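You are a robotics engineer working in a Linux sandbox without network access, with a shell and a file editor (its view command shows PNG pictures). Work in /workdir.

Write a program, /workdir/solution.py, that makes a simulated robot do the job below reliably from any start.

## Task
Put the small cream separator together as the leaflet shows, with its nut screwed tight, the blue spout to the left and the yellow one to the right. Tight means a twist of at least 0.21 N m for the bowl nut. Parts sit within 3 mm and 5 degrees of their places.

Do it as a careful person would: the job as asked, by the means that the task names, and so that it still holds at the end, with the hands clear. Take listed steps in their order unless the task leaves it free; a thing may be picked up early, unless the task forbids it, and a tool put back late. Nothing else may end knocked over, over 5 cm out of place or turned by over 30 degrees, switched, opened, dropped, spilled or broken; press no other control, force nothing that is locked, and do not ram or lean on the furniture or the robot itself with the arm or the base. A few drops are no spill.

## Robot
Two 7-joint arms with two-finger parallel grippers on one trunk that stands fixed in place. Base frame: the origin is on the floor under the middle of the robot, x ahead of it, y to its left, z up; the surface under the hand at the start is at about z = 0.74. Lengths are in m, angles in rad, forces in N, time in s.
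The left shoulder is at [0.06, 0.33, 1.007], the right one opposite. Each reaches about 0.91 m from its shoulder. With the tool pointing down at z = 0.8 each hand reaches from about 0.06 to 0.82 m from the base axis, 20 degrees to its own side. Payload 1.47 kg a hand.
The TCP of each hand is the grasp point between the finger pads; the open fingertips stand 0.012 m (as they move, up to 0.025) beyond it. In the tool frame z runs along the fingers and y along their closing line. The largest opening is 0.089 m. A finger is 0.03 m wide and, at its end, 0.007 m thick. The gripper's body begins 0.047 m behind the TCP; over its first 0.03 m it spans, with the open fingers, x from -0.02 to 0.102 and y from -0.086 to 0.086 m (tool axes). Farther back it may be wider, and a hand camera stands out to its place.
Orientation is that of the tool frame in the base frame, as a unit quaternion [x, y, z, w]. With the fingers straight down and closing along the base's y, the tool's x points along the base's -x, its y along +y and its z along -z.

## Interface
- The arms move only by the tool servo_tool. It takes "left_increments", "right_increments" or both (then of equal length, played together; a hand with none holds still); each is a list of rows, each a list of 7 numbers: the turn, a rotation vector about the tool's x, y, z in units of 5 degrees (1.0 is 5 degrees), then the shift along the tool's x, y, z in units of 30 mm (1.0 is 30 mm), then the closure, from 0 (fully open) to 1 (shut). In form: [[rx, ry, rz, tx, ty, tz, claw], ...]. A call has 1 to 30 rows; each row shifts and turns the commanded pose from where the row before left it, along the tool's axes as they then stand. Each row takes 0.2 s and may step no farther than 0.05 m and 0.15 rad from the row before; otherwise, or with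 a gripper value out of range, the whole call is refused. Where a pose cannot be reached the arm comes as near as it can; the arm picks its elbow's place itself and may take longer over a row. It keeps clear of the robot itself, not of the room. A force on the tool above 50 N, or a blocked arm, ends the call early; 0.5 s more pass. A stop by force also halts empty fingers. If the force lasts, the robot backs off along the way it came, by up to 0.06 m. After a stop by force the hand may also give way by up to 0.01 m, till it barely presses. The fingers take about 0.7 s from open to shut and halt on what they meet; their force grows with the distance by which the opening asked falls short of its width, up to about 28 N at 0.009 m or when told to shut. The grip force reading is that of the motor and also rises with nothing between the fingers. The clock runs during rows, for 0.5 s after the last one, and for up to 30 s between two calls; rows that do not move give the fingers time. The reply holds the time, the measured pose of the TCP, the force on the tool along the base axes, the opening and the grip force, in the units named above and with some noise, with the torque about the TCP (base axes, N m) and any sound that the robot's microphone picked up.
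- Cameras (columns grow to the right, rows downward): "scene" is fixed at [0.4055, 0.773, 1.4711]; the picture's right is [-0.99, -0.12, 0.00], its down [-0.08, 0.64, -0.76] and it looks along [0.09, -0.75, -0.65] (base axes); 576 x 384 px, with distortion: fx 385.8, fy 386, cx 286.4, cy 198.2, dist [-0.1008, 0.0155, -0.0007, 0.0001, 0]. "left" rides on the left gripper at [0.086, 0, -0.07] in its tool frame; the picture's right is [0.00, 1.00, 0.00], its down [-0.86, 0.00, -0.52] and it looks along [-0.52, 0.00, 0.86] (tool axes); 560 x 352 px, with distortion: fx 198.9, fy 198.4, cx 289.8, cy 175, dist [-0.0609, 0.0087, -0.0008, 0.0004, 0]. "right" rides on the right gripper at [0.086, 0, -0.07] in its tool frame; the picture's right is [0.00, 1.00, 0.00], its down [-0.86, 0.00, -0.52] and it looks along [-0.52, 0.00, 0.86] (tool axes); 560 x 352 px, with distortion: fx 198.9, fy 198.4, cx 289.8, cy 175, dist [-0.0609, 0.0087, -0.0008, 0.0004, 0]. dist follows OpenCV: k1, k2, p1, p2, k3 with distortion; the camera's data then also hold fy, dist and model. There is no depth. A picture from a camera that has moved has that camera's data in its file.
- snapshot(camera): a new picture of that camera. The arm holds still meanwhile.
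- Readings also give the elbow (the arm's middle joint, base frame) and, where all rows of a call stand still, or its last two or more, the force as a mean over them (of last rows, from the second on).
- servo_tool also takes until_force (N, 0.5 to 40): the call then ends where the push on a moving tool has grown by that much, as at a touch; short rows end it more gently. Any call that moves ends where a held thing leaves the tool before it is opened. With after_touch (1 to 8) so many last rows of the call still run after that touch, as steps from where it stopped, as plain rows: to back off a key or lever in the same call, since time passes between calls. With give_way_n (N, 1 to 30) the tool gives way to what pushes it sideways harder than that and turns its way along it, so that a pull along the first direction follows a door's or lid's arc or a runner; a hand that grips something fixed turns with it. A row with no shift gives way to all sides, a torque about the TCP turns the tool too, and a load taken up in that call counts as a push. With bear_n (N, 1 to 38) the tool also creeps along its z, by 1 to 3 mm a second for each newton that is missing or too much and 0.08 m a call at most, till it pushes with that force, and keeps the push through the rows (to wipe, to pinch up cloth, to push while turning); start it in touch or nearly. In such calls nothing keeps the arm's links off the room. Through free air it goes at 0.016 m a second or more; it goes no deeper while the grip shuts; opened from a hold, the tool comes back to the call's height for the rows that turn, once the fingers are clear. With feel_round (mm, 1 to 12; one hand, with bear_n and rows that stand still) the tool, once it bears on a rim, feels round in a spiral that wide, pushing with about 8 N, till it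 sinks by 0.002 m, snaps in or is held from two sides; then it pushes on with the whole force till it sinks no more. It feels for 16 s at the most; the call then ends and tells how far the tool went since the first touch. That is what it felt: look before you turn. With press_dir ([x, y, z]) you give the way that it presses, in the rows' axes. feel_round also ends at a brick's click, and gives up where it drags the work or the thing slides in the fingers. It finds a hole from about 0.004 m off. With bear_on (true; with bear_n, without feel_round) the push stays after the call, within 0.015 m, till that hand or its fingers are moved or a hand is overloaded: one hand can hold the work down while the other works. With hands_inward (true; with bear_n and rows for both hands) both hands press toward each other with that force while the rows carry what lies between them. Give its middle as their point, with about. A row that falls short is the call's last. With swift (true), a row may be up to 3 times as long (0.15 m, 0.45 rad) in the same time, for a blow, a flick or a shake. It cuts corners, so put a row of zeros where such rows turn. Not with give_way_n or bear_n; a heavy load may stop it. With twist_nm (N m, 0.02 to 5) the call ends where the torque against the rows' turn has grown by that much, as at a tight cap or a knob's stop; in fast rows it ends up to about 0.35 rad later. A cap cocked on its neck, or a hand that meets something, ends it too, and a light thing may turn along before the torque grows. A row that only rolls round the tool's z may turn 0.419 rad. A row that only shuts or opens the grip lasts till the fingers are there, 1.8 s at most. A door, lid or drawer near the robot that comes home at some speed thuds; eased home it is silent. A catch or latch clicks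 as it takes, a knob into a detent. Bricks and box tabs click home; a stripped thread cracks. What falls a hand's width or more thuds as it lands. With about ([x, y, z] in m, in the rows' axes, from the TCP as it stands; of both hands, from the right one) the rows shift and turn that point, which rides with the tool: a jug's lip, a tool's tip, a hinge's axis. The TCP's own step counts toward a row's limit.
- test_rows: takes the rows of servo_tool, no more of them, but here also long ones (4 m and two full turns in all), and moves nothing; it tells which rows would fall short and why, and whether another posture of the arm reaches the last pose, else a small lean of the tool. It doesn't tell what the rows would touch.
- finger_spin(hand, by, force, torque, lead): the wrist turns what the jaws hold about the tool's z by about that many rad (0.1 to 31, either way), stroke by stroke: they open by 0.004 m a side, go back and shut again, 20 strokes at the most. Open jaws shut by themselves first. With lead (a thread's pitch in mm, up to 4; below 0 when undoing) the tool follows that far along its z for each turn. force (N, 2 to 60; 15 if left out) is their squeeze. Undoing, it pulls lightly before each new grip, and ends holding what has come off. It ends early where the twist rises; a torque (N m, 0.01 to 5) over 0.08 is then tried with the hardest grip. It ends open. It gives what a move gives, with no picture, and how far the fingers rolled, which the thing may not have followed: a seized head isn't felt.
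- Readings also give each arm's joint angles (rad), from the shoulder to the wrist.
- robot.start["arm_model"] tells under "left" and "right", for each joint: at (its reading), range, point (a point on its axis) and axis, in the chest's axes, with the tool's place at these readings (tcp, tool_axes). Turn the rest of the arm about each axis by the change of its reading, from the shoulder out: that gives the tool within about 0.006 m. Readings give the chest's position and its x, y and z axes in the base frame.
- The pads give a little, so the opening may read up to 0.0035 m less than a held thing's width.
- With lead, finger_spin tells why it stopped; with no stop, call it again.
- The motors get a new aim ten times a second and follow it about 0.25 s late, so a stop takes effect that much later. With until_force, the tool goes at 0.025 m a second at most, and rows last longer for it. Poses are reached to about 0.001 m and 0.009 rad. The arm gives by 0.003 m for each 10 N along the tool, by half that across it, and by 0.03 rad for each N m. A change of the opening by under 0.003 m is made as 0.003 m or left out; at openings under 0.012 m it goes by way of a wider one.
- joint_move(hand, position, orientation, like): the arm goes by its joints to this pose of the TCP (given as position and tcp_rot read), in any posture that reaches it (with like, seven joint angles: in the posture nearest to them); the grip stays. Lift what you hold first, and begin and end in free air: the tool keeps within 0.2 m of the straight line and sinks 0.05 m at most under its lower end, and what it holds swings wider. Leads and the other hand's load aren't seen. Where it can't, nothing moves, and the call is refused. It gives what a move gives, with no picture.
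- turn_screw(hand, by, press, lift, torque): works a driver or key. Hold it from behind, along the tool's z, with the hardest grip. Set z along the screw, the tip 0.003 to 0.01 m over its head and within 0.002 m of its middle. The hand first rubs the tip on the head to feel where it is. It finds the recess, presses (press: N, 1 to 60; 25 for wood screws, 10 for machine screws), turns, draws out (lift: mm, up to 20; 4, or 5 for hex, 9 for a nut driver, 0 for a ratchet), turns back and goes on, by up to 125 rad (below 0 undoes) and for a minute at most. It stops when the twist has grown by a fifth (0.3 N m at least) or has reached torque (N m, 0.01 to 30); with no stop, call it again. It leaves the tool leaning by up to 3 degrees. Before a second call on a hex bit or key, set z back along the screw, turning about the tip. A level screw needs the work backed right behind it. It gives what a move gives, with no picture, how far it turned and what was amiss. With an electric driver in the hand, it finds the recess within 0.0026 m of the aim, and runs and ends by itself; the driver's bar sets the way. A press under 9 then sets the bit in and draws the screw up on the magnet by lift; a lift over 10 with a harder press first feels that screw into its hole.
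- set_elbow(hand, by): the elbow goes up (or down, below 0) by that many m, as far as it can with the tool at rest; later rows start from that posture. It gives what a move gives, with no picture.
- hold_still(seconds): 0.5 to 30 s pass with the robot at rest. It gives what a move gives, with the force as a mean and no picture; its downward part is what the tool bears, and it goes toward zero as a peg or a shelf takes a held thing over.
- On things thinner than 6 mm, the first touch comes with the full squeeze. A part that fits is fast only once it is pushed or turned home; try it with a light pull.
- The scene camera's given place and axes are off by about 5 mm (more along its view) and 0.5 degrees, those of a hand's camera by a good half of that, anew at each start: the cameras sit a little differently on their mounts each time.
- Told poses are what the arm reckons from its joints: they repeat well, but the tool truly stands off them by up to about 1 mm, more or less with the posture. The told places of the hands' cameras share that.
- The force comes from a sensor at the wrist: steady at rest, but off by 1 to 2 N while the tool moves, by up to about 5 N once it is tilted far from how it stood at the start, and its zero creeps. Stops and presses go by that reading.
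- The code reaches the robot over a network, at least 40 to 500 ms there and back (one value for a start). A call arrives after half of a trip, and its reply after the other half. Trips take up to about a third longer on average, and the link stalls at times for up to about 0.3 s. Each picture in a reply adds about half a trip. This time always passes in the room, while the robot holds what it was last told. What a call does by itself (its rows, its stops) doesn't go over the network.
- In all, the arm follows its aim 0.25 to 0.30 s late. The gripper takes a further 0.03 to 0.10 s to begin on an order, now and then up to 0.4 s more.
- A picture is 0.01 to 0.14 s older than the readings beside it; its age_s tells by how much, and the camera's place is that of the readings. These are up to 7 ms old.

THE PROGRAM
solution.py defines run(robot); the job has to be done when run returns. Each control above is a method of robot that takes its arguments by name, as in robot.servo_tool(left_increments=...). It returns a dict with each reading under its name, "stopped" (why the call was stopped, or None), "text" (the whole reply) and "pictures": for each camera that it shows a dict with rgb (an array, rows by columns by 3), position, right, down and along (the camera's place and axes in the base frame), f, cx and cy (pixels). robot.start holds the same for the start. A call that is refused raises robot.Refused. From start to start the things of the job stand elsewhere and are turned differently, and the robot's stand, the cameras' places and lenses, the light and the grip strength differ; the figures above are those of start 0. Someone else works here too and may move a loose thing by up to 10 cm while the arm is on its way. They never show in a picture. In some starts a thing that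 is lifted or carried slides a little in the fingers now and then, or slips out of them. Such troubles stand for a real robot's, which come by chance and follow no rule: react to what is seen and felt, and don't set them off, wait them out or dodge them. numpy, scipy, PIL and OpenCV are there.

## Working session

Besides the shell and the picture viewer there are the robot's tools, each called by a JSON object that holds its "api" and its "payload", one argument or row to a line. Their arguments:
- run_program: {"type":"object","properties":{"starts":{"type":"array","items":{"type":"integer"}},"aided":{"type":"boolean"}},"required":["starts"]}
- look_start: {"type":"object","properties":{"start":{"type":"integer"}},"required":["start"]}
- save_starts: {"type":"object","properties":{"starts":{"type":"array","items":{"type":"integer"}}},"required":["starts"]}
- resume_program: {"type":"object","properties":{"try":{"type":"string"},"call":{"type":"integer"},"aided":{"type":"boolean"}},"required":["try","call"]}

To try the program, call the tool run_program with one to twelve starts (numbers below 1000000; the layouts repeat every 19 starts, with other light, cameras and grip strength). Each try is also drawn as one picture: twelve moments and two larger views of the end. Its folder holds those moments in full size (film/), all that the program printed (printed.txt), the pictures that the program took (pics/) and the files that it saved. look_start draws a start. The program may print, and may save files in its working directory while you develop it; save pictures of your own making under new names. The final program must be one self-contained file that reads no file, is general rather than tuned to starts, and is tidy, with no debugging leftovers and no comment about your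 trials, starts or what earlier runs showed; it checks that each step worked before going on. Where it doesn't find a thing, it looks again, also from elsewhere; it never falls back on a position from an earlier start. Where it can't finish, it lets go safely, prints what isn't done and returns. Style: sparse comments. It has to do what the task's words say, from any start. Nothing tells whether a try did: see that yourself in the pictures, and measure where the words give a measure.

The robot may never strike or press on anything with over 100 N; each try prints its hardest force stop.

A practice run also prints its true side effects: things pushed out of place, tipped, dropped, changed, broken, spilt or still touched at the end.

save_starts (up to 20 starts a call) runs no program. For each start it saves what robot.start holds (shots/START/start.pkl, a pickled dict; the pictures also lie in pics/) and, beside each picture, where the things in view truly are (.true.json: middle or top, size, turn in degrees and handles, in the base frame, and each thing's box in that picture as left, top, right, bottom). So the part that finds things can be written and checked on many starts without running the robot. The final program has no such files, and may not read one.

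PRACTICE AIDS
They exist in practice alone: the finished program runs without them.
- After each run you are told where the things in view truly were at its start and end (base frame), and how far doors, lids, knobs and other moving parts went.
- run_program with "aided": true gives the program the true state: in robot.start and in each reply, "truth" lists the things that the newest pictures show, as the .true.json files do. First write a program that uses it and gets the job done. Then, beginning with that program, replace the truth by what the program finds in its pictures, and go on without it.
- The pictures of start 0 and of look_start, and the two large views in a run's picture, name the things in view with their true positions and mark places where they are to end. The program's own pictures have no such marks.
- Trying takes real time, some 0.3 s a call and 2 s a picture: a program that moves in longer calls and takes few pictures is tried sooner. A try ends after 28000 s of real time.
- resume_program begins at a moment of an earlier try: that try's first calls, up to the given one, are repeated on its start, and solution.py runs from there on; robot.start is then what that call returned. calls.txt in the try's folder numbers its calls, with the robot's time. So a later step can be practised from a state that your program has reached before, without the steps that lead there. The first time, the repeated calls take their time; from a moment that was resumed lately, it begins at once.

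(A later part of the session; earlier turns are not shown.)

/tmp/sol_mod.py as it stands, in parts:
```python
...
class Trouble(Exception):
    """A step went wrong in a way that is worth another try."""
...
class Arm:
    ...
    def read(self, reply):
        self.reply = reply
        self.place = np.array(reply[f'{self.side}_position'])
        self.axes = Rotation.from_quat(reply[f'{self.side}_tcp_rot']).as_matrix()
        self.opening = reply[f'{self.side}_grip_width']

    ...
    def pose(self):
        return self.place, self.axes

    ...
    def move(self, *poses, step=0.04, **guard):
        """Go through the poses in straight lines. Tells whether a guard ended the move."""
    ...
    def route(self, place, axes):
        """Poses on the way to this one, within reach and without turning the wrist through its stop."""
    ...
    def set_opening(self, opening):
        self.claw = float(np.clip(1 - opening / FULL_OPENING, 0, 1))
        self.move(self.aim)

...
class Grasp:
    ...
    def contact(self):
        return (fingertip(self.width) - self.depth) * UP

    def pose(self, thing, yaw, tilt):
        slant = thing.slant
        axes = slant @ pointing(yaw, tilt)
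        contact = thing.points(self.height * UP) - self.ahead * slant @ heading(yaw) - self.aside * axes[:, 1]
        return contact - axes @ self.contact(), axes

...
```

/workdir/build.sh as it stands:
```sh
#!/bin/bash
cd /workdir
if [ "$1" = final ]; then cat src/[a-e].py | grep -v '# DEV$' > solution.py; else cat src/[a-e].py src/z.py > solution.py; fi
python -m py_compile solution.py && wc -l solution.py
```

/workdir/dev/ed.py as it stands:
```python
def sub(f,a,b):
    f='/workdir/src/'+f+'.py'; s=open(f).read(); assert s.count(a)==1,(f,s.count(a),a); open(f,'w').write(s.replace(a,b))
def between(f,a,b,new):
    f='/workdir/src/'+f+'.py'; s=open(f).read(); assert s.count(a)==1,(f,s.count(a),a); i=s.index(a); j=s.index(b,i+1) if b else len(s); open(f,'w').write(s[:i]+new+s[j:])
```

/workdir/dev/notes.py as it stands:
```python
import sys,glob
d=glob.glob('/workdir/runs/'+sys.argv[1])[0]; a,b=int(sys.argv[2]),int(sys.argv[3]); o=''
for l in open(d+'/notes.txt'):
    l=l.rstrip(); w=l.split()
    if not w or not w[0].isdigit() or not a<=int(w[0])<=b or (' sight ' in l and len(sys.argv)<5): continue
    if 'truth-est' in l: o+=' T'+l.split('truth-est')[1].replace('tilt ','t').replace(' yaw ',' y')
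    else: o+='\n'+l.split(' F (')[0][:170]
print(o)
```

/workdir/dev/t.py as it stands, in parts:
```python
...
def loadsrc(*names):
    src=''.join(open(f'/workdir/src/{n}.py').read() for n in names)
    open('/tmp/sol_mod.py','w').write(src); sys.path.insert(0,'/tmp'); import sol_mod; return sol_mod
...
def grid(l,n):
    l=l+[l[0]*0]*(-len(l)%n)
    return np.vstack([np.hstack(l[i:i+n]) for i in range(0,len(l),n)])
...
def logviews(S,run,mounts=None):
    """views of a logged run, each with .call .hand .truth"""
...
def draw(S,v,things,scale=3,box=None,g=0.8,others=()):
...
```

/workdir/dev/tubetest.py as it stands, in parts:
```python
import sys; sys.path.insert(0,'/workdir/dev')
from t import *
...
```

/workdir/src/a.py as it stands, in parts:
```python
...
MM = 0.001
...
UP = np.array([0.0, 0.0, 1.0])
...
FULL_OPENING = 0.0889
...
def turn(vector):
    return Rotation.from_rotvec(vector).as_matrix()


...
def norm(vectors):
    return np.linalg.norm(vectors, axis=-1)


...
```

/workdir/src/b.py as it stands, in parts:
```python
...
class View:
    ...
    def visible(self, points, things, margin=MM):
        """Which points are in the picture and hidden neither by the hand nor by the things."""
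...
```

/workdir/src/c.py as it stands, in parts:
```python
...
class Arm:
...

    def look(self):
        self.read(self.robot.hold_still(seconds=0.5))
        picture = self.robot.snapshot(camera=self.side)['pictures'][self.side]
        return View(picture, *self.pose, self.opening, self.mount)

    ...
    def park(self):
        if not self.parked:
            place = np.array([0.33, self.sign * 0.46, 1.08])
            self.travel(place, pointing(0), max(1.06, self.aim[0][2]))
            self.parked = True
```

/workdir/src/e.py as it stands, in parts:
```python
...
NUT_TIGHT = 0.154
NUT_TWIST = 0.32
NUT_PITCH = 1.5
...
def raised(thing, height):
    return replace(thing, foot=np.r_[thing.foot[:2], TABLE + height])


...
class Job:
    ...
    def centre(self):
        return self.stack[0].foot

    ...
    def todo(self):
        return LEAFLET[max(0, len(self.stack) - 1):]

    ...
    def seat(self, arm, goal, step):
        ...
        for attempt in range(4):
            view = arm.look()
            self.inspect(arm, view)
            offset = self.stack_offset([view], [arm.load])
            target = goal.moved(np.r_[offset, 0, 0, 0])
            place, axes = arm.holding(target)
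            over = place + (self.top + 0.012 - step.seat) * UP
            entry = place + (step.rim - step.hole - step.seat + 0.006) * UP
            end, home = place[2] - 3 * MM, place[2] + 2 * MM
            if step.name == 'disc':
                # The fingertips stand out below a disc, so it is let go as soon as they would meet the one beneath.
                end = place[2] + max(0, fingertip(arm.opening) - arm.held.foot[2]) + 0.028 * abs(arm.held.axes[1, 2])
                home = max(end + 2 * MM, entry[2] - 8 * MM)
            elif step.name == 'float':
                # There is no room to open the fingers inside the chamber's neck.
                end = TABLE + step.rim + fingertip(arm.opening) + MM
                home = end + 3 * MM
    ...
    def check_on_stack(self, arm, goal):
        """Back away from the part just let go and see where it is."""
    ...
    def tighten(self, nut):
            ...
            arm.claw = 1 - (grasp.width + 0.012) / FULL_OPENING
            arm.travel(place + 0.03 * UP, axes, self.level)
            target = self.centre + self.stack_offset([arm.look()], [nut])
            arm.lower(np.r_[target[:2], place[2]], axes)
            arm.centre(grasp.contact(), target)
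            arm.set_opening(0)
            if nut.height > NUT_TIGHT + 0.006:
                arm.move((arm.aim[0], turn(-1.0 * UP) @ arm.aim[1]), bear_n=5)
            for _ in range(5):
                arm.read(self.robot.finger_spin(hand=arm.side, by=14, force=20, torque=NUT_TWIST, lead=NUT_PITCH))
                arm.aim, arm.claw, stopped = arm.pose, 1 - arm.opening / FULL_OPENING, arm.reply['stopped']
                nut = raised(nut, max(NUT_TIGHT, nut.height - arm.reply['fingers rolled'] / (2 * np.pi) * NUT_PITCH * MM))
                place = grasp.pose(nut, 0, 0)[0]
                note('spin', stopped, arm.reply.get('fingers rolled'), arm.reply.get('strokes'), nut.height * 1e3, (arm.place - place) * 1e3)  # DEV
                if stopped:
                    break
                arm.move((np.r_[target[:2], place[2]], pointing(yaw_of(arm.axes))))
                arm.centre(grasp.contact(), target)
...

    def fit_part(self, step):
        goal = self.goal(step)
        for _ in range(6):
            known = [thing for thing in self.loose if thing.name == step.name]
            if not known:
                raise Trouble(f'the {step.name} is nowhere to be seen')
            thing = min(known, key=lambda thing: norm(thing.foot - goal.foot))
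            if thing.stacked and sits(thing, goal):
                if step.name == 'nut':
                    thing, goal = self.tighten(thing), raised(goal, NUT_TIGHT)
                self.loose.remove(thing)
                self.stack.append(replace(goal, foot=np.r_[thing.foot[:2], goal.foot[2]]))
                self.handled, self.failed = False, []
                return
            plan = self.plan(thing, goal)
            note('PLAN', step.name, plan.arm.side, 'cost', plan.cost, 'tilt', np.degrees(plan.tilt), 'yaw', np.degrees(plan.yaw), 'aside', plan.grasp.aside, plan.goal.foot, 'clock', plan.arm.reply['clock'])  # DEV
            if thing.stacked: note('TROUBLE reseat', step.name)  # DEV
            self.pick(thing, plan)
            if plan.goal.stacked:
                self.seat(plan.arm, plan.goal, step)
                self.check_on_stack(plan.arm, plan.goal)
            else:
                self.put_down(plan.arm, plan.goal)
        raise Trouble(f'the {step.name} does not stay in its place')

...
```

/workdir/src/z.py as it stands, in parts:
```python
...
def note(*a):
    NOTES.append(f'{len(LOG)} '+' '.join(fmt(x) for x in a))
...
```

```bash
cd /workdir && cat > /tmp/e4.py <<'EOF'
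import sys; sys.path.insert(0,'/workdir/dev')
from ed import *
between('e','''            for _ in range(5):
                arm.read(self.robot.finger_spin''','    def fit_part','''            for _ in range(4):
                arm.read(self.robot.finger_spin(hand=arm.side, by=14, force=20, torque=NUT_TWIST + 0.04, lead=NUT_PITCH))
                arm.aim, arm.claw, stopped = arm.pose, 1 - arm.opening / FULL_OPENING, arm.reply['stopped']
                nut = raised(nut, max(NUT_TIGHT, nut.height - arm.reply['fingers rolled'] / (2 * np.pi) * NUT_PITCH * MM))
                place = np.r_[target[:2], grasp.pose(nut, 0, 0)[0][2]]
                note('spin', stopped, arm.reply.get('fingers rolled'), arm.reply.get('strokes'), nut.height * 1e3, (arm.place - place) * 1e3)  # DEV
                arm.move(*arm.route(place, axes))
                arm.centre(grasp.contact(), target)
                if stopped:
                    break
            twist = arm.wring(NUT_TWIST + 0.09)
            note('twist', twist)  # DEV
            nut = self.check_on_stack(arm, raised(nut, self.todo[0].seat))
            if twist > NUT_TWIST + 0.02 and nut.height < NUT_TIGHT + 0.004:
                return nut
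        raise Trouble('the nut does not tighten')

''')
sub('e','NUT_TWIST = 0.32','NUT_TWIST = 0.21')
sub('c','    def look(self):','''    def wring(self, torque):
        """Grip, turn clockwise in small steps up to this torque or till the fingers slip, and tell the most that was reached."""
        zero, opening, most = self.reply[f'{self.side}_ft_torque'][2], self.opening, 0
        self.set_opening(0)
        for _ in range(14):
            self.move((self.aim[0], turn(-0.045 * UP) @ self.aim[1]))
            most = max(most, self.reply[f'{self.side}_ft_torque'][2] - zero)
            if most >= torque:
                break
        self.set_opening(opening)
        return most

    def look(self):''')
sub('e',"end, home = place[2] - 3 * MM, place[2] + 2 * MM","end, home = place[2] - 3 * MM, place[2] + min((2 + attempt) * MM, 0.7 * (step.rim - step.seat))")
sub('c',"np.array([0.33, self.sign * 0.46, 1.08])","np.array([0.26, self.sign * 0.48, 1.08])")
EOF
python /tmp/e4.py && ./build.sh && sed -n '/def tighten/,/def fit_part/p' src/e.py
```

```text
1325 solution.py
    def tighten(self, nut):
        """Run the nut down its thread till the twist is reached."""
        arm, grasp = self.handiest, GRASPS['nut'][0]
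        self.use(arm)
        for _ in range(3):
            self.loose.remove(nut)
            nut = upright('nut', *self.centre[:2], nut.height)
            place, axes = grasp.pose(nut, arm.azimuth(nut.foot), 0)
            arm.claw = 1 - (grasp.width + 0.012) / FULL_OPENING
            arm.travel(place + 0.03 * UP, axes, self.level)
            target = self.centre + self.stack_offset([arm.look()], [nut])
            arm.lower(np.r_[target[:2], place[2]], axes)
            arm.centre(grasp.contact(), target)
            arm.set_opening(0)
            if nut.height > NUT_TIGHT + 0.006:
                arm.move((arm.aim[0], turn(-1.0 * UP) @ arm.aim[1]), bear_n=5)
            for _ in range(4):
                arm.read(self.robot.finger_spin(hand=arm.side, by=14, force=20, torque=NUT_TWIST + 0.04, lead=NUT_PITCH))
                arm.aim, arm.claw, stopped = arm.pose, 1 - arm.opening / FULL_OPENING, arm.reply['stopped']
                nut = raised(nut, max(NUT_TIGHT, nut.height - arm.reply['fingers rolled'] / (2 * np.pi) * NUT_PITCH * MM))
                place = np.r_[target[:2], grasp.pose(nut, 0, 0)[0][2]]
                note('spin', stopped, arm.reply.get('fingers rolled'), arm.reply.get('strokes'), nut.height * 1e3, (arm.place - place) * 1e3)  # DEV
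                arm.move(*arm.route(place, axes))
                arm.centre(grasp.contact(), target)
                if stopped:
                    break
            twist = arm.wring(NUT_TWIST + 0.09)
            note('twist', twist)  # DEV
            nut = self.check_on_stack(arm, raised(nut, self.todo[0].seat))
            if twist > NUT_TWIST + 0.02 and nut.height < NUT_TIGHT + 0.004:
                return nut
        raise Trouble('the nut does not tighten')

    def fit_part(self, step):
```

{"api": "run_program", "payload": {
  "starts": [50,51,52,53,54,55,56,57,58,59,60,61]
}}

```text
start 50: the program ran to its end; ended at 821 s after 394 calls; force stops 0; side effects: none; picture: runs/021_start50/film.png
truly, at the start (base frame, m): disc carrier middle [0.47, 0.22, 0.763], turned 2.0 degrees; cone disc middle [0.563, 0.427, 0.776], turned -74.0 degrees; cone disc middle [0.586, 0.345, 0.776], turned -74.0 degrees; cone disc middle [0.61, 0.263, 0.776], turned -74.0 degrees; cone disc middle [0.644, 0.45, 0.776], turned -74.0 degrees; cone disc middle [0.668, 0.369, 0.776], turned -74.0 degrees; necked disc middle [0.691, 0.287, 0.783], turned -74.0 degrees; bowl hood middle [0.43, 0.415, 0.771], turned -70.0 degrees; milk spout middle [0.683, -0.035, 0.754], turned 80.0 degrees; cream spout middle [0.526, -0.097, 0.754], turned -87.0 degrees; float chamber middle [0.433, -0.287, 0.763], turned -3.0 degrees; milk float middle [0.392, 0.054, 0.753], turned 165.0 degrees; milk tank middle [0.565, -0.281, 0.772], turned 90.0 degrees; bowl nut middle [0.435, 0.572, 0.746], turned -19.0 degrees; small separator crank middle [0.615, 0.1, 0.771], turned to 0.0 degrees (shut 0.0, open 360.0); drying board middle [0.627, 0.357, 0.764], turned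 -74.0 degrees
truly, at the end (base frame, m): milk spout middle [0.53, 0.126, 0.87], turned 90.0 degrees; cream spout middle [0.53, 0.074, 0.892], turned -90.0 degrees; float chamber middle [0.53, 0.101, 0.923], turned 27.0 degrees; milk float middle [0.53, 0.1, 0.931], turned 166.0 degrees; milk tank middle [0.531, 0.101, 0.968], turned 60.0 degrees
truly, parts that move: small separator crank turns from 0 (shut) to 360 (open) degrees: 0 at the start, 0 to 0 on the way, 0 at the end
troubles []

start 51: the program ran to its end; ended at 846 s after 418 calls; force stops 0; side effects: none; picture: runs/021_start51/film.png
truly, at the start (base frame, m): disc carrier middle [0.701, 0.212, 0.763], turned 84.0 degrees; cone disc middle [0.652, 0.507, 0.776], turned -103.0 degrees; cone disc middle [0.633, 0.424, 0.776], turned -103.0 degrees; cone disc middle [0.614, 0.342, 0.776], turned -103.0 degrees; cone disc middle [0.735, 0.488, 0.776], turned -103.0 degrees; cone disc middle [0.716, 0.405, 0.776], turned -103.0 degrees; necked disc middle [0.696, 0.322, 0.783], turned -103.0 degrees; bowl hood middle [0.435, 0.463, 0.771], turned 84.0 degrees; milk spout middle [0.726, 0.084, 0.754], turned 88.0 degrees; cream spout middle [0.561, -0.007, 0.754], turned -172.0 degrees; float chamber middle [0.536, -0.23, 0.763], turned -7.0 degrees; milk float middle [0.435, 0.097, 0.753], turned -98.0 degrees; milk tank middle [0.728, -0.196, 0.772], turned -67.0 degrees; bowl nut middle [0.51, 0.248, 0.746], turned -70.0 degrees
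truly, at the end (base frame, m): milk spout middle [0.58, 0.176, 0.87], turned 91.0 degrees; cream spout middle [0.581, 0.124, 0.892], turned -89.0 degrees; float chamber middle [0.58, 0.149, 0.923], turned 23.0 degrees; milk float middle [0.578, 0.15, 0.931], turned -96.0 degrees; milk tank middle [0.58, 0.15, 0.968], turned -67.0 degrees
truly, parts that move: small separator crank turns from 0 (shut) to 360 (open) degrees: 0 at the start, 0 to 0 on the way, 0 at the end
troubles ['305 TROUBLE the fingers missed the yellow spout (None None)']

start 52: the program ran to its end; ended at 812 s after 407 calls; force stops 0; side effects: none; picture: runs/021_start52/film.png
truly, at the start (base frame, m): disc carrier middle [0.366, 0.419, 0.763], turned -81.0 degrees; cone disc middle [0.467, 0.397, 0.776], turned -66.0 degrees; cone disc middle [0.502, 0.32, 0.776], turned -66.0 degrees; cone disc middle [0.537, 0.242, 0.776], turned -66.0 degrees; cone disc middle [0.544, 0.432, 0.776], turned -66.0 degrees; cone disc middle [0.579, 0.355, 0.776], turned -66.0 degrees; necked disc middle [0.614, 0.277, 0.783], turned -66.0 degrees; bowl hood middle [0.6, 0.556, 0.771], turned -119.0 degrees; milk spout middle [0.495, -0.054, 0.754], turned 79.0 degrees; cream spout middle [0.328, -0.094, 0.754], turned -70.0 degrees; float chamber middle [0.386, -0.302, 0.763], turned -79.0 degrees; milk float middle [0.376, 0.165, 0.753], turned -169.0 degrees; milk tank middle [0.644, -0.246, 0.772], turned -63.0 degrees; bowl nut middle [0.292, 0.166, 0.746], turned 8.0 degrees; small separator crank middle [0.565, 0.1, 0.771], turned to 0.0 degrees (shut 0.0, open 360.0); drying board middle [0.54, 0.337, 0.764], turned -66.0 degrees
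truly, at the end (base frame, m): bowl hood middle [0.479, 0.1, 0.863], turned -154.0 degrees; milk spout middle [0.481, 0.126, 0.87], turned 90.0 degrees; cream spout middle [0.479, 0.074, 0.892], turned -90.0 degrees; float chamber middle [0.48, 0.101, 0.923], turned -49.0 degrees; milk float middle [0.479, 0.101, 0.931], turned -167.0 degrees; milk tank middle [0.48, 0.101, 0.968], turned -32.0 degrees; bowl nut middle [0.48, 0.1, 0.9], turned -6.0 degrees
truly, parts that move: small separator crank turns from 0 (shut) to 360 (open) degrees: 0 at the start, 0 to 0 on the way, 0 at the end
troubles []

start 53: the program ran to its end; ended at 800 s after 411 calls; force stops 0; side effects: none; picture: runs/021_start53/film.png
truly, at the start (base frame, m): disc carrier middle [0.513, 0.075, 0.763], turned -18.0 degrees; cone disc middle [0.687, 0.301, 0.776], turned -78.0 degrees; cone disc middle [0.705, 0.218, 0.776], turned -78.0 degrees; cone disc middle [0.723, 0.134, 0.776], turned -78.0 degrees; cone disc middle [0.77, 0.319, 0.776], turned -78.0 degrees; cone disc middle [0.788, 0.236, 0.776], turned -78.0 degrees; necked disc middle [0.806, 0.152, 0.783], turned -78.0 degrees; bowl hood middle [0.779, 0.027, 0.771], turned -108.0 degrees; milk spout middle [0.746, -0.215, 0.754], turned 22.0 degrees; cream spout middle [0.504, -0.253, 0.754], turned -175.0 degrees; float chamber middle [0.533, -0.425, 0.763], turned 144.0 degrees; milk float middle [0.516, -0.01, 0.753], turned -36.0 degrees; milk tank middle [0.712, -0.521, 0.772], turned 147.0 degrees; bowl nut middle [0.607, 0.123, 0.746], turned 160.0 degrees
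truly, at the end (base frame, m): bowl hood middle [0.631, -0.05, 0.863], turned -108.0 degrees; milk spout middle [0.63, -0.024, 0.87], turned 91.0 degrees; cream spout middle [0.63, -0.076, 0.892], turned -90.0 degrees; float chamber middle [0.631, -0.049, 0.923], turned -176.0 degrees; milk float middle [0.63, -0.05, 0.931], turned -55.0 degrees; milk tank middle [0.631, -0.05, 0.968], turned 156.0 degrees; bowl nut middle [0.63, -0.05, 0.9], turned 145.0 degrees
truly, parts that move: small separator crank turns from 0 (shut) to 360 (open) degrees: 0 at the start, 0 to 0 on the way, 0 at the end
troubles ['329 TROUBLE the chamber has been moved (None None)']

start 54: the program ran to its end; ended at 975 s after 434 calls; force stops 0; side effects: none; picture: runs/021_start54/film.png
truly, at the start (base frame, m): disc carrier middle [0.378, 0.157, 0.763], turned -27.0 degrees; cone disc middle [0.56, 0.47, 0.776], turned -86.0 degrees; cone disc middle [0.567, 0.385, 0.776], turned -86.0 degrees; cone disc middle [0.573, 0.3, 0.776], turned -86.0 degrees; cone disc middle [0.645, 0.476, 0.776], turned -86.0 degrees; cone disc middle [0.651, 0.391, 0.776], turned -86.0 degrees; necked disc middle [0.658, 0.306, 0.783], turned -86.0 degrees; bowl hood middle [0.441, 0.425, 0.771], turned -61.0 degrees; milk spout middle [0.629, -0.107, 0.754], turned -105.0 degrees; cream spout middle [0.394, 0.016, 0.754], turned -72.0 degrees; float chamber middle [0.433, -0.259, 0.763], turned -11.0 degrees; milk float middle [0.482, -0.15, 0.753], turned -82.0 degrees; milk tank middle [0.666, -0.297, 0.772], turned -84.0 degrees; bowl nut middle [0.396, 0.29, 0.746], turned -30.0 degrees; small separator crank middle [0.615, 0.1, 0.771], turned to 0.0 degrees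 (shut 0.0, open 360.0)
truly, at the end (base frame, m): milk spout middle [0.531, 0.125, 0.87], turned 89.0 degrees; cream spout middle [0.529, 0.073, 0.892], turned -90.0 degrees; float chamber middle [0.53, 0.1, 0.923], turned 19.0 degrees; milk float middle [0.53, 0.099, 0.931], turned -79.0 degrees; milk tank middle [0.53, 0.1, 0.968], turned -114.0 degrees
truly, parts that move: small separator crank turns from 0 (shut) to 360 (open) degrees: 0 at the start, 0 to 0 on the way, 0 at the end
troubles ['239 TROUBLE the fingers missed the nut (None None)']

start 55: the program ran to its end; ended at 859 s after 402 calls; force stops 0; side effects: none; picture: runs/021_start55/film.png
truly, at the start (base frame, m): disc carrier middle [0.461, 0.129, 0.763], turned 156.0 degrees; cone disc middle [0.643, 0.329, 0.776], turned -95.0 degrees; cone disc middle [0.636, 0.245, 0.776], turned -95.0 degrees; cone disc middle [0.629, 0.16, 0.776], turned -95.0 degrees; cone disc middle [0.728, 0.323, 0.776], turned -95.0 degrees; cone disc middle [0.721, 0.238, 0.776], turned -95.0 degrees; necked disc middle [0.714, 0.153, 0.783], turned -95.0 degrees; bowl hood middle [0.447, 0.294, 0.771], turned 55.0 degrees; milk spout middle [0.711, -0.186, 0.754], turned -130.0 degrees; cream spout middle [0.481, -0.197, 0.754], turned 169.0 degrees; float chamber middle [0.456, -0.336, 0.763], turned 3.0 degrees; milk float middle [0.406, -0.051, 0.753], turned -6.0 degrees; milk tank middle [0.72, -0.397, 0.772], turned 165.0 degrees; bowl nut middle [0.484, 0.378, 0.746], turned 36.0 degrees
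truly, at the end (base frame, m): bowl hood middle [0.581, -0.001, 0.863], turned 55.0 degrees; milk spout middle [0.58, 0.026, 0.87], turned 90.0 degrees; cream spout middle [0.581, -0.026, 0.892], turned -90.0 degrees; float chamber middle [0.58, 0.001, 0.923], turned 13.0 degrees; milk float middle [0.579, 0.001, 0.931], turned -6.0 degrees; milk tank middle [0.58, 0.001, 0.968], turned -175.0 degrees; bowl nut middle [0.58, 0.0, 0.9], turned 0.0 degrees
truly, parts that move: small separator crank turns from 0 (shut) to 360 (open) degrees: 0 at the start, 0 to 0 on the way, 0 at the end
troubles []

start 56: the program ran to its end; ended at 919 s after 453 calls; force stops 0; side effects: none; picture: runs/021_start56/film.png
truly, at the start (base frame, m): disc carrier middle [0.473, 0.157, 0.763], turned 178.0 degrees; cone disc middle [0.615, 0.344, 0.776], turned -101.0 degrees; cone disc middle [0.599, 0.261, 0.776], turned -101.0 degrees; cone disc middle [0.583, 0.177, 0.776], turned -101.0 degrees; cone disc middle [0.698, 0.328, 0.776], turned -101.0 degrees; cone disc middle [0.682, 0.245, 0.776], turned -101.0 degrees; necked disc middle [0.666, 0.161, 0.783], turned -101.0 degrees; bowl hood middle [0.461, 0.298, 0.771], turned -64.0 degrees; milk spout middle [0.571, -0.196, 0.754], turned -75.0 degrees; cream spout middle [0.411, -0.196, 0.754], turned 2.0 degrees; float chamber middle [0.422, -0.345, 0.763], turned 4.0 degrees; milk float middle [0.427, -0.022, 0.753], turned 68.0 degrees; milk tank middle [0.732, -0.321, 0.772], turned 7.0 degrees; bowl nut middle [0.41, 0.216, 0.746], turned -3.0 degrees
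truly, at the end (base frame, m): milk spout middle [0.53, 0.026, 0.87], turned 90.0 degrees; cream spout middle [0.53, -0.026, 0.892], turned -90.0 degrees; float chamber middle [0.53, 0.0, 0.923], turned 24.0 degrees; milk float middle [0.53, -0.001, 0.931], turned 60.0 degrees; milk tank middle [0.531, 0.0, 0.968], turned 7.0 degrees
truly, parts that move: small separator crank turns from 0 (shut) to 360 (open) degrees: 0 at the start, 0 to 0 on the way, 0 at the end
troubles ['241 TROUBLE the nut slipped out of the fingers (stopped in row 7 (left hand): the held thi', '385 TROUBLE the float slipped out of the fingers (None stopped in row 4 (right hand): the ']

start 57: the program ran to its end; ended at 895 s after 429 calls; force stops 0; side effects: none; picture: runs/021_start57/film.png
truly, at the start (base frame, m): disc carrier middle [0.384, -0.011, 0.763], turned -21.0 degrees; cone disc middle [0.522, 0.377, 0.776], turned -97.0 degrees; cone disc middle [0.512, 0.292, 0.776], turned -97.0 degrees; cone disc middle [0.502, 0.208, 0.776], turned -97.0 degrees; cone disc middle [0.606, 0.367, 0.776], turned -97.0 degrees; cone disc middle [0.596, 0.282, 0.776], turned -97.0 degrees; necked disc middle [0.587, 0.198, 0.783], turned -97.0 degrees; bowl hood middle [0.36, 0.295, 0.771], turned -88.0 degrees; milk spout middle [0.709, -0.063, 0.754], turned -108.0 degrees; cream spout middle [0.476, -0.178, 0.754], turned -82.0 degrees; float chamber middle [0.425, -0.406, 0.763], turned -71.0 degrees; milk float middle [0.387, 0.105, 0.753], turned -28.0 degrees; milk tank middle [0.652, -0.307, 0.772], turned -116.0 degrees; bowl nut middle [0.434, 0.273, 0.746], turned 84.0 degrees
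truly, at the end (base frame, m): milk spout middle [0.53, 0.076, 0.87], turned 90.0 degrees; cream spout middle [0.53, 0.024, 0.892], turned -90.0 degrees; float chamber middle [0.53, 0.051, 0.923], turned -40.0 degrees; milk float middle [0.53, 0.049, 0.931], turned -20.0 degrees; milk tank middle [0.53, 0.051, 0.968], turned -106.0 degrees
truly, parts that move: small separator crank turns from 0 (shut) to 360 (open) degrees: 0 at the start, 0 to 0 on the way, 0 at the end
troubles ['48 TROUBLE the carrier has been moved (None None)']

start 58: the program ran to its end; ended at 844 s after 420 calls; force stops 0; side effects: none; picture: runs/021_start58/film.png
truly, at the start (base frame, m): disc carrier middle [0.371, 0.095, 0.763], turned 4.0 degrees; cone disc middle [0.406, 0.373, 0.776], turned -79.0 degrees; cone disc middle [0.421, 0.29, 0.776], turned -79.0 degrees; cone disc middle [0.437, 0.206, 0.776], turned -79.0 degrees; cone disc middle [0.489, 0.389, 0.776], turned -79.0 degrees; cone disc middle [0.505, 0.305, 0.776], turned -79.0 degrees; necked disc middle [0.521, 0.222, 0.783], turned -79.0 degrees; bowl hood middle [0.645, 0.117, 0.771], turned 180.0 degrees; milk spout middle [0.612, -0.118, 0.754], turned 154.0 degrees; cream spout middle [0.38, -0.172, 0.754], turned 116.0 degrees; float chamber middle [0.402, -0.477, 0.763], turned 114.0 degrees; milk float middle [0.317, 0.222, 0.753], turned -145.0 degrees; milk tank middle [0.567, -0.294, 0.772], turned 8.0 degrees; bowl nut middle [0.295, 0.071, 0.746], turned 148.0 degrees; drying board middle [0.463, 0.298, 0.764], turned -79.0 degrees; small separator crank middle [0.565, 0.0, 0.771], turned to 0.0 degrees (shut 0.0, open 360.0)
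truly, at the end (base frame, m): milk spout middle [0.48, 0.026, 0.87], turned 90.0 degrees; cream spout middle [0.48, -0.026, 0.892], turned -90.0 degrees; float chamber middle [0.481, 0.001, 0.923], turned 155.0 degrees; milk float middle [0.481, 0.0, 0.931], turned -145.0 degrees; milk tank middle [0.481, 0.002, 0.968], turned 17.0 degrees; drying board middle [0.463, 0.298, 0.764], turned -79.0 degrees
truly, parts that move: small separator crank turns from 0 (shut) to 360 (open) degrees: 0 at the start, 0 to 0 on the way, 0 at the end
troubles ['304 TROUBLE the yellow spout slipped out of the fingers (None stopped in row 4 (right hand']

start 59: the program ran to its end; ended at 779 s after 397 calls; force stops 0; side effects: none; picture: runs/021_start59/film.png
truly, at the start (base frame, m): disc carrier middle [0.823, 0.413, 0.763], turned 52.0 degrees; cone disc middle [0.612, 0.47, 0.776], turned -85.0 degrees; cone disc middle [0.62, 0.385, 0.776], turned -85.0 degrees; cone disc middle [0.628, 0.3, 0.776], turned -85.0 degrees; cone disc middle [0.697, 0.478, 0.776], turned -85.0 degrees; cone disc middle [0.705, 0.393, 0.776], turned -85.0 degrees; necked disc middle [0.712, 0.308, 0.783], turned -85.0 degrees; bowl hood middle [0.458, 0.479, 0.771], turned 24.0 degrees; milk spout middle [0.762, -0.032, 0.754], turned 138.0 degrees; cream spout middle [0.54, 0.003, 0.754], turned -53.0 degrees; float chamber middle [0.498, -0.21, 0.763], turned -79.0 degrees; milk float middle [0.481, 0.214, 0.753], turned -76.0 degrees; milk tank middle [0.693, -0.28, 0.772], turned -148.0 degrees; bowl nut middle [0.531, 0.288, 0.746], turned -49.0 degrees
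truly, at the end (base frame, m): milk spout middle [0.63, 0.176, 0.87], turned 90.0 degrees; cream spout middle [0.631, 0.124, 0.892], turned -90.0 degrees; float chamber middle [0.631, 0.15, 0.923], turned -60.0 degrees; milk float middle [0.63, 0.149, 0.931], turned -85.0 degrees; milk tank middle [0.631, 0.15, 0.968], turned -137.0 degrees
truly, parts that move: small separator crank turns from 0 (shut) to 360 (open) degrees: 0 at the start, 0 to 0 on the way, 0 at the end
troubles []

start 60: the program ran to its end; ended at 1303 s after 546 calls; force stops 0; side effects: none; picture: runs/021_start60/film.png
truly, at the start (base frame, m): disc carrier middle [0.487, 0.06, 0.763], turned -105.0 degrees; cone disc middle [0.673, 0.369, 0.776], turned -87.0 degrees; cone disc middle [0.677, 0.284, 0.776], turned -87.0 degrees; cone disc middle [0.681, 0.199, 0.776], turned -87.0 degrees; cone disc middle [0.758, 0.373, 0.776], turned -87.0 degrees; cone disc middle [0.762, 0.288, 0.776], turned -87.0 degrees; necked disc middle [0.766, 0.203, 0.783], turned -87.0 degrees; bowl hood middle [0.506, 0.365, 0.771], turned 109.0 degrees; milk spout middle [0.77, -0.053, 0.754], turned 24.0 degrees; cream spout middle [0.563, -0.15, 0.754], turned -149.0 degrees; float chamber middle [0.564, -0.357, 0.763], turned -43.0 degrees; milk float middle [0.58, 0.114, 0.753], turned -14.0 degrees; milk tank middle [0.745, -0.341, 0.772], turned -146.0 degrees; bowl nut middle [0.567, 0.251, 0.746], turned 97.0 degrees
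truly, at the end (base frame, m): bowl hood middle [0.63, 0.0, 0.863], turned 78.0 degrees; milk spout middle [0.63, 0.026, 0.87], turned 91.0 degrees; cream spout middle [0.675, -0.109, 0.754], turned 60.0 degrees; float chamber middle [0.564, -0.357, 0.763], turned -43.0 degrees; milk float middle [0.58, 0.114, 0.753], turned -14.0 degrees; milk tank middle [0.745, -0.341, 0.772], turned -146.0 degrees; bowl nut middle [0.63, 0.0, 0.9], turned 82.0 degrees
truly, parts that move: small separator crank turns from 0 (shut) to 360 (open) degrees: 0 at the start, 0 to 0 on the way, 0 at the end
Stopped because the yellow spout has been moved. Not done: yellow spout, chamber, float, tank.
troubles ['319 TROUBLE the yellow spout slipped out of the fingers (None stopped in row 4 (right hand', '349 TROUBLE the fingers met something over the yellow spout (None None)', '376 TROUBLE the yellow spout has been moved (None None)', '403 TROUBLE the yellow spout has been moved (None None)', '430 TROUBLE the yellow spout has been moved (None None)', '457 TROUBLE the yellow spout has been moved (None None)']

start 61: the program ran to its end; ended at 889 s after 402 calls; force stops 0; side effects: none; picture: runs/021_start61/film.png
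truly, at the start (base frame, m): disc carrier middle [0.706, 0.096, 0.763], turned -13.0 degrees; cone disc middle [0.548, 0.351, 0.776], turned -75.0 degrees; cone disc middle [0.57, 0.269, 0.776], turned -75.0 degrees; cone disc middle [0.591, 0.187, 0.776], turned -75.0 degrees; cone disc middle [0.63, 0.373, 0.776], turned -75.0 degrees; cone disc middle [0.652, 0.291, 0.776], turned -75.0 degrees; necked disc middle [0.673, 0.208, 0.783], turned -75.0 degrees; bowl hood middle [0.438, 0.256, 0.771], turned -159.0 degrees; milk spout middle [0.657, -0.163, 0.754], turned 32.0 degrees; cream spout middle [0.494, -0.153, 0.754], turned 88.0 degrees; float chamber middle [0.375, -0.273, 0.763], turned -93.0 degrees; milk float middle [0.384, 0.02, 0.753], turned 166.0 degrees; milk tank middle [0.53, -0.34, 0.772], turned -9.0 degrees; bowl nut middle [0.353, 0.086, 0.746], turned 3.0 degrees
truly, at the end (base frame, m): bowl hood middle [0.53, 0.0, 0.863], turned -165.0 degrees; milk spout middle [0.53, 0.026, 0.87], turned 90.0 degrees; cream spout middle [0.53, -0.026, 0.892], turned -91.0 degrees; float chamber middle [0.531, 0.001, 0.923], turned -83.0 degrees; milk float middle [0.531, 0.0, 0.931], turned 166.0 degrees; milk tank middle [0.531, 0.001, 0.968], turned 12.0 degrees; bowl nut middle [0.53, 0.0, 0.9], turned -8.0 degrees
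truly, parts that move: small separator crank turns from 0 (shut) to 360 (open) degrees: 0 at the start, 0 to 0 on the way, 0 at the end
troubles []
```

```bash
cd /workdir && grep -h " twist " runs/021_start*/notes.txt | grep -v spin | awk '{printf "%s ",$3}'; echo; for s in 50 51 52 53 54 55 56 57 58 59 60 61; do echo -n "$(grep -c ' spin ' runs/021_start$s/notes.txt) "; done; echo; python dev/notes.py 021_start51 299 325 | cut -c1-150; python dev/notes.py 021_start54 233 260 | cut -c1-150;  python dev/notes.py 021_start60 310 380 x | grep -v "sight [cft]" | cut -c1-150; ls runs/021_start60/film | head -20
```

```text
0.350 0.330 0.360 0.310 0.320 0.390 0.300 0.320 0.330 0.430 0.340 0.310 
3 3 3 3 3 3 3 3 3 3 3 3 

301 confirm yellow spout ([0.5865 -0.0034 0.7400] [-0.4 -0.6 0.0] -170.8 0.676)
303 down [-0.5 -0.0 -0.8]
304 closed 0.000 0.016 d [-0.5 -0.0 -0.8]
305 TROUBLE the fingers missed the yellow spout (None None)
320 STOCK 4 of 4 ()
320 PLAN yellow spout left cost 0.858 tilt 0.000 yaw 8.0 aside 0.000 [0.6 0.1 0.9] clock 664.2
325 confirm yellow spout ([0.5974 -0.0548 0.7400] [-0.2 -0.8 0.0] -172.0 0.673)

235 confirm nut ([0.3966 0.2895 0.7400] [-0.5 -0.4 0.0] 0.000 0.695)
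237 down [0.6 0.2 -0.1]
238 closed 0.000 0.030 d [0.5 0.1 -0.1]
239 TROUBLE the fingers missed the nut (None None)
254 STOCK 6 of 6 ()
254 PLAN nut left cost 0.047 tilt 0.000 yaw 10.0 aside 0.000 [0.5 0.1 0.9] clock 485.2
259 confirm nut ([0.4099 0.3727 0.7400] [-0.4 0.0 0.0] 0.000 0.715)

313 confirm yellow spout ([0.5843 -0.1370 0.7400] [-0.5 -0.4 0.0] -149.2 0.667)
315 down [-0.5 -0.1 -1.4]
316 closed 0.016 0.016 d [-0.5 0.0 -1.2]
319 STOPPED stopped in row 4 (right hand): the held thing left the tool; the commanded pose is now the measured one
319 TROUBLE the yellow spout slipped out of the fingers (None stopped in row 4 (right hand): the held thing left the tool; the commanded pose is now t
334   sight yellow spout [0.6612 -0.1304 0.7400] 59.9 0.480
342 after blue spout [0.2 0.6 -0.3] lean 0.472 turn 0 0.628
342 bearing 90.3
342 STOCK 4 of 4 ()
342 PLAN yellow spout right cost 3.1 tilt 0.000 yaw 60.0 aside -0.046 [0.6 -0.0 0.9] clock 806.6
346 confirm yellow spout ([0.6650 -0.1311 0.7400] [3.9 -0.7 0.0] 59.9 0.340)
348 down [0.2 -0.2 7.7]
349 TROUBLE the fingers met something over the yellow spout (None None)
364   sight yellow spout [0.6615 -0.1304 0.7400] 59.7 0.482
372 after blue spout [0.2 0.5 -0.2] lean 0.191 turn 0 0.629
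372 bearing 90.5
372 STOCK 4 of 4 ()
372 PLAN yellow spout right cost 3.4 tilt 0.000 yaw -110.0 aside 0.046 [0.6 -0.0 0.9] clock 877.3
376 confirm yellow spout ([0.6630 -0.1365 0.7400] [1.5 -6.1 0.0] 59.7 0.350)
376 TROUBLE the yellow spout has been moved (None None)
00_0s.png
01_42s.png
02_82s.png
03_148s.png
04_211s.png
05_295s.png
06_366s.png
07_509s.png
08_782s.png
09_962s.png
10_1128s.png
11_1303s.png
```

```bash
cd /workdir && cat > /tmp/v1.py <<'EOF'
import sys; sys.path.insert(0,'/workdir/dev')
from t import *
S=loadsrc(*'abcde')
V=[v for v in logviews(S,'021_start60') if 320<v.call<380]
print([(v.call,v.hand) for v in V])
c=np.array([0.66,-0.13,0.75]); ims=[]
for v in V:
    if v.visible(c[None],[])[0] and S.norm(v.place-c)<0.45: ims.append(draw(S,v,[],3,(c,170,150)))
cv2.imwrite('/tmp/o.png',grid(ims[:6],3))
EOF
python /tmp/v1.py
```

```text
[(323, 'right'), (326, 'right'), (331, 'left'), (334, 'left'), (339, 'right'), (342, 'right'), (346, 'right'), (353, 'right'), (356, 'right'), (361, 'left'), (364, 'left'), (369, 'right'), (372, 'right'), (376, 'right')]
```

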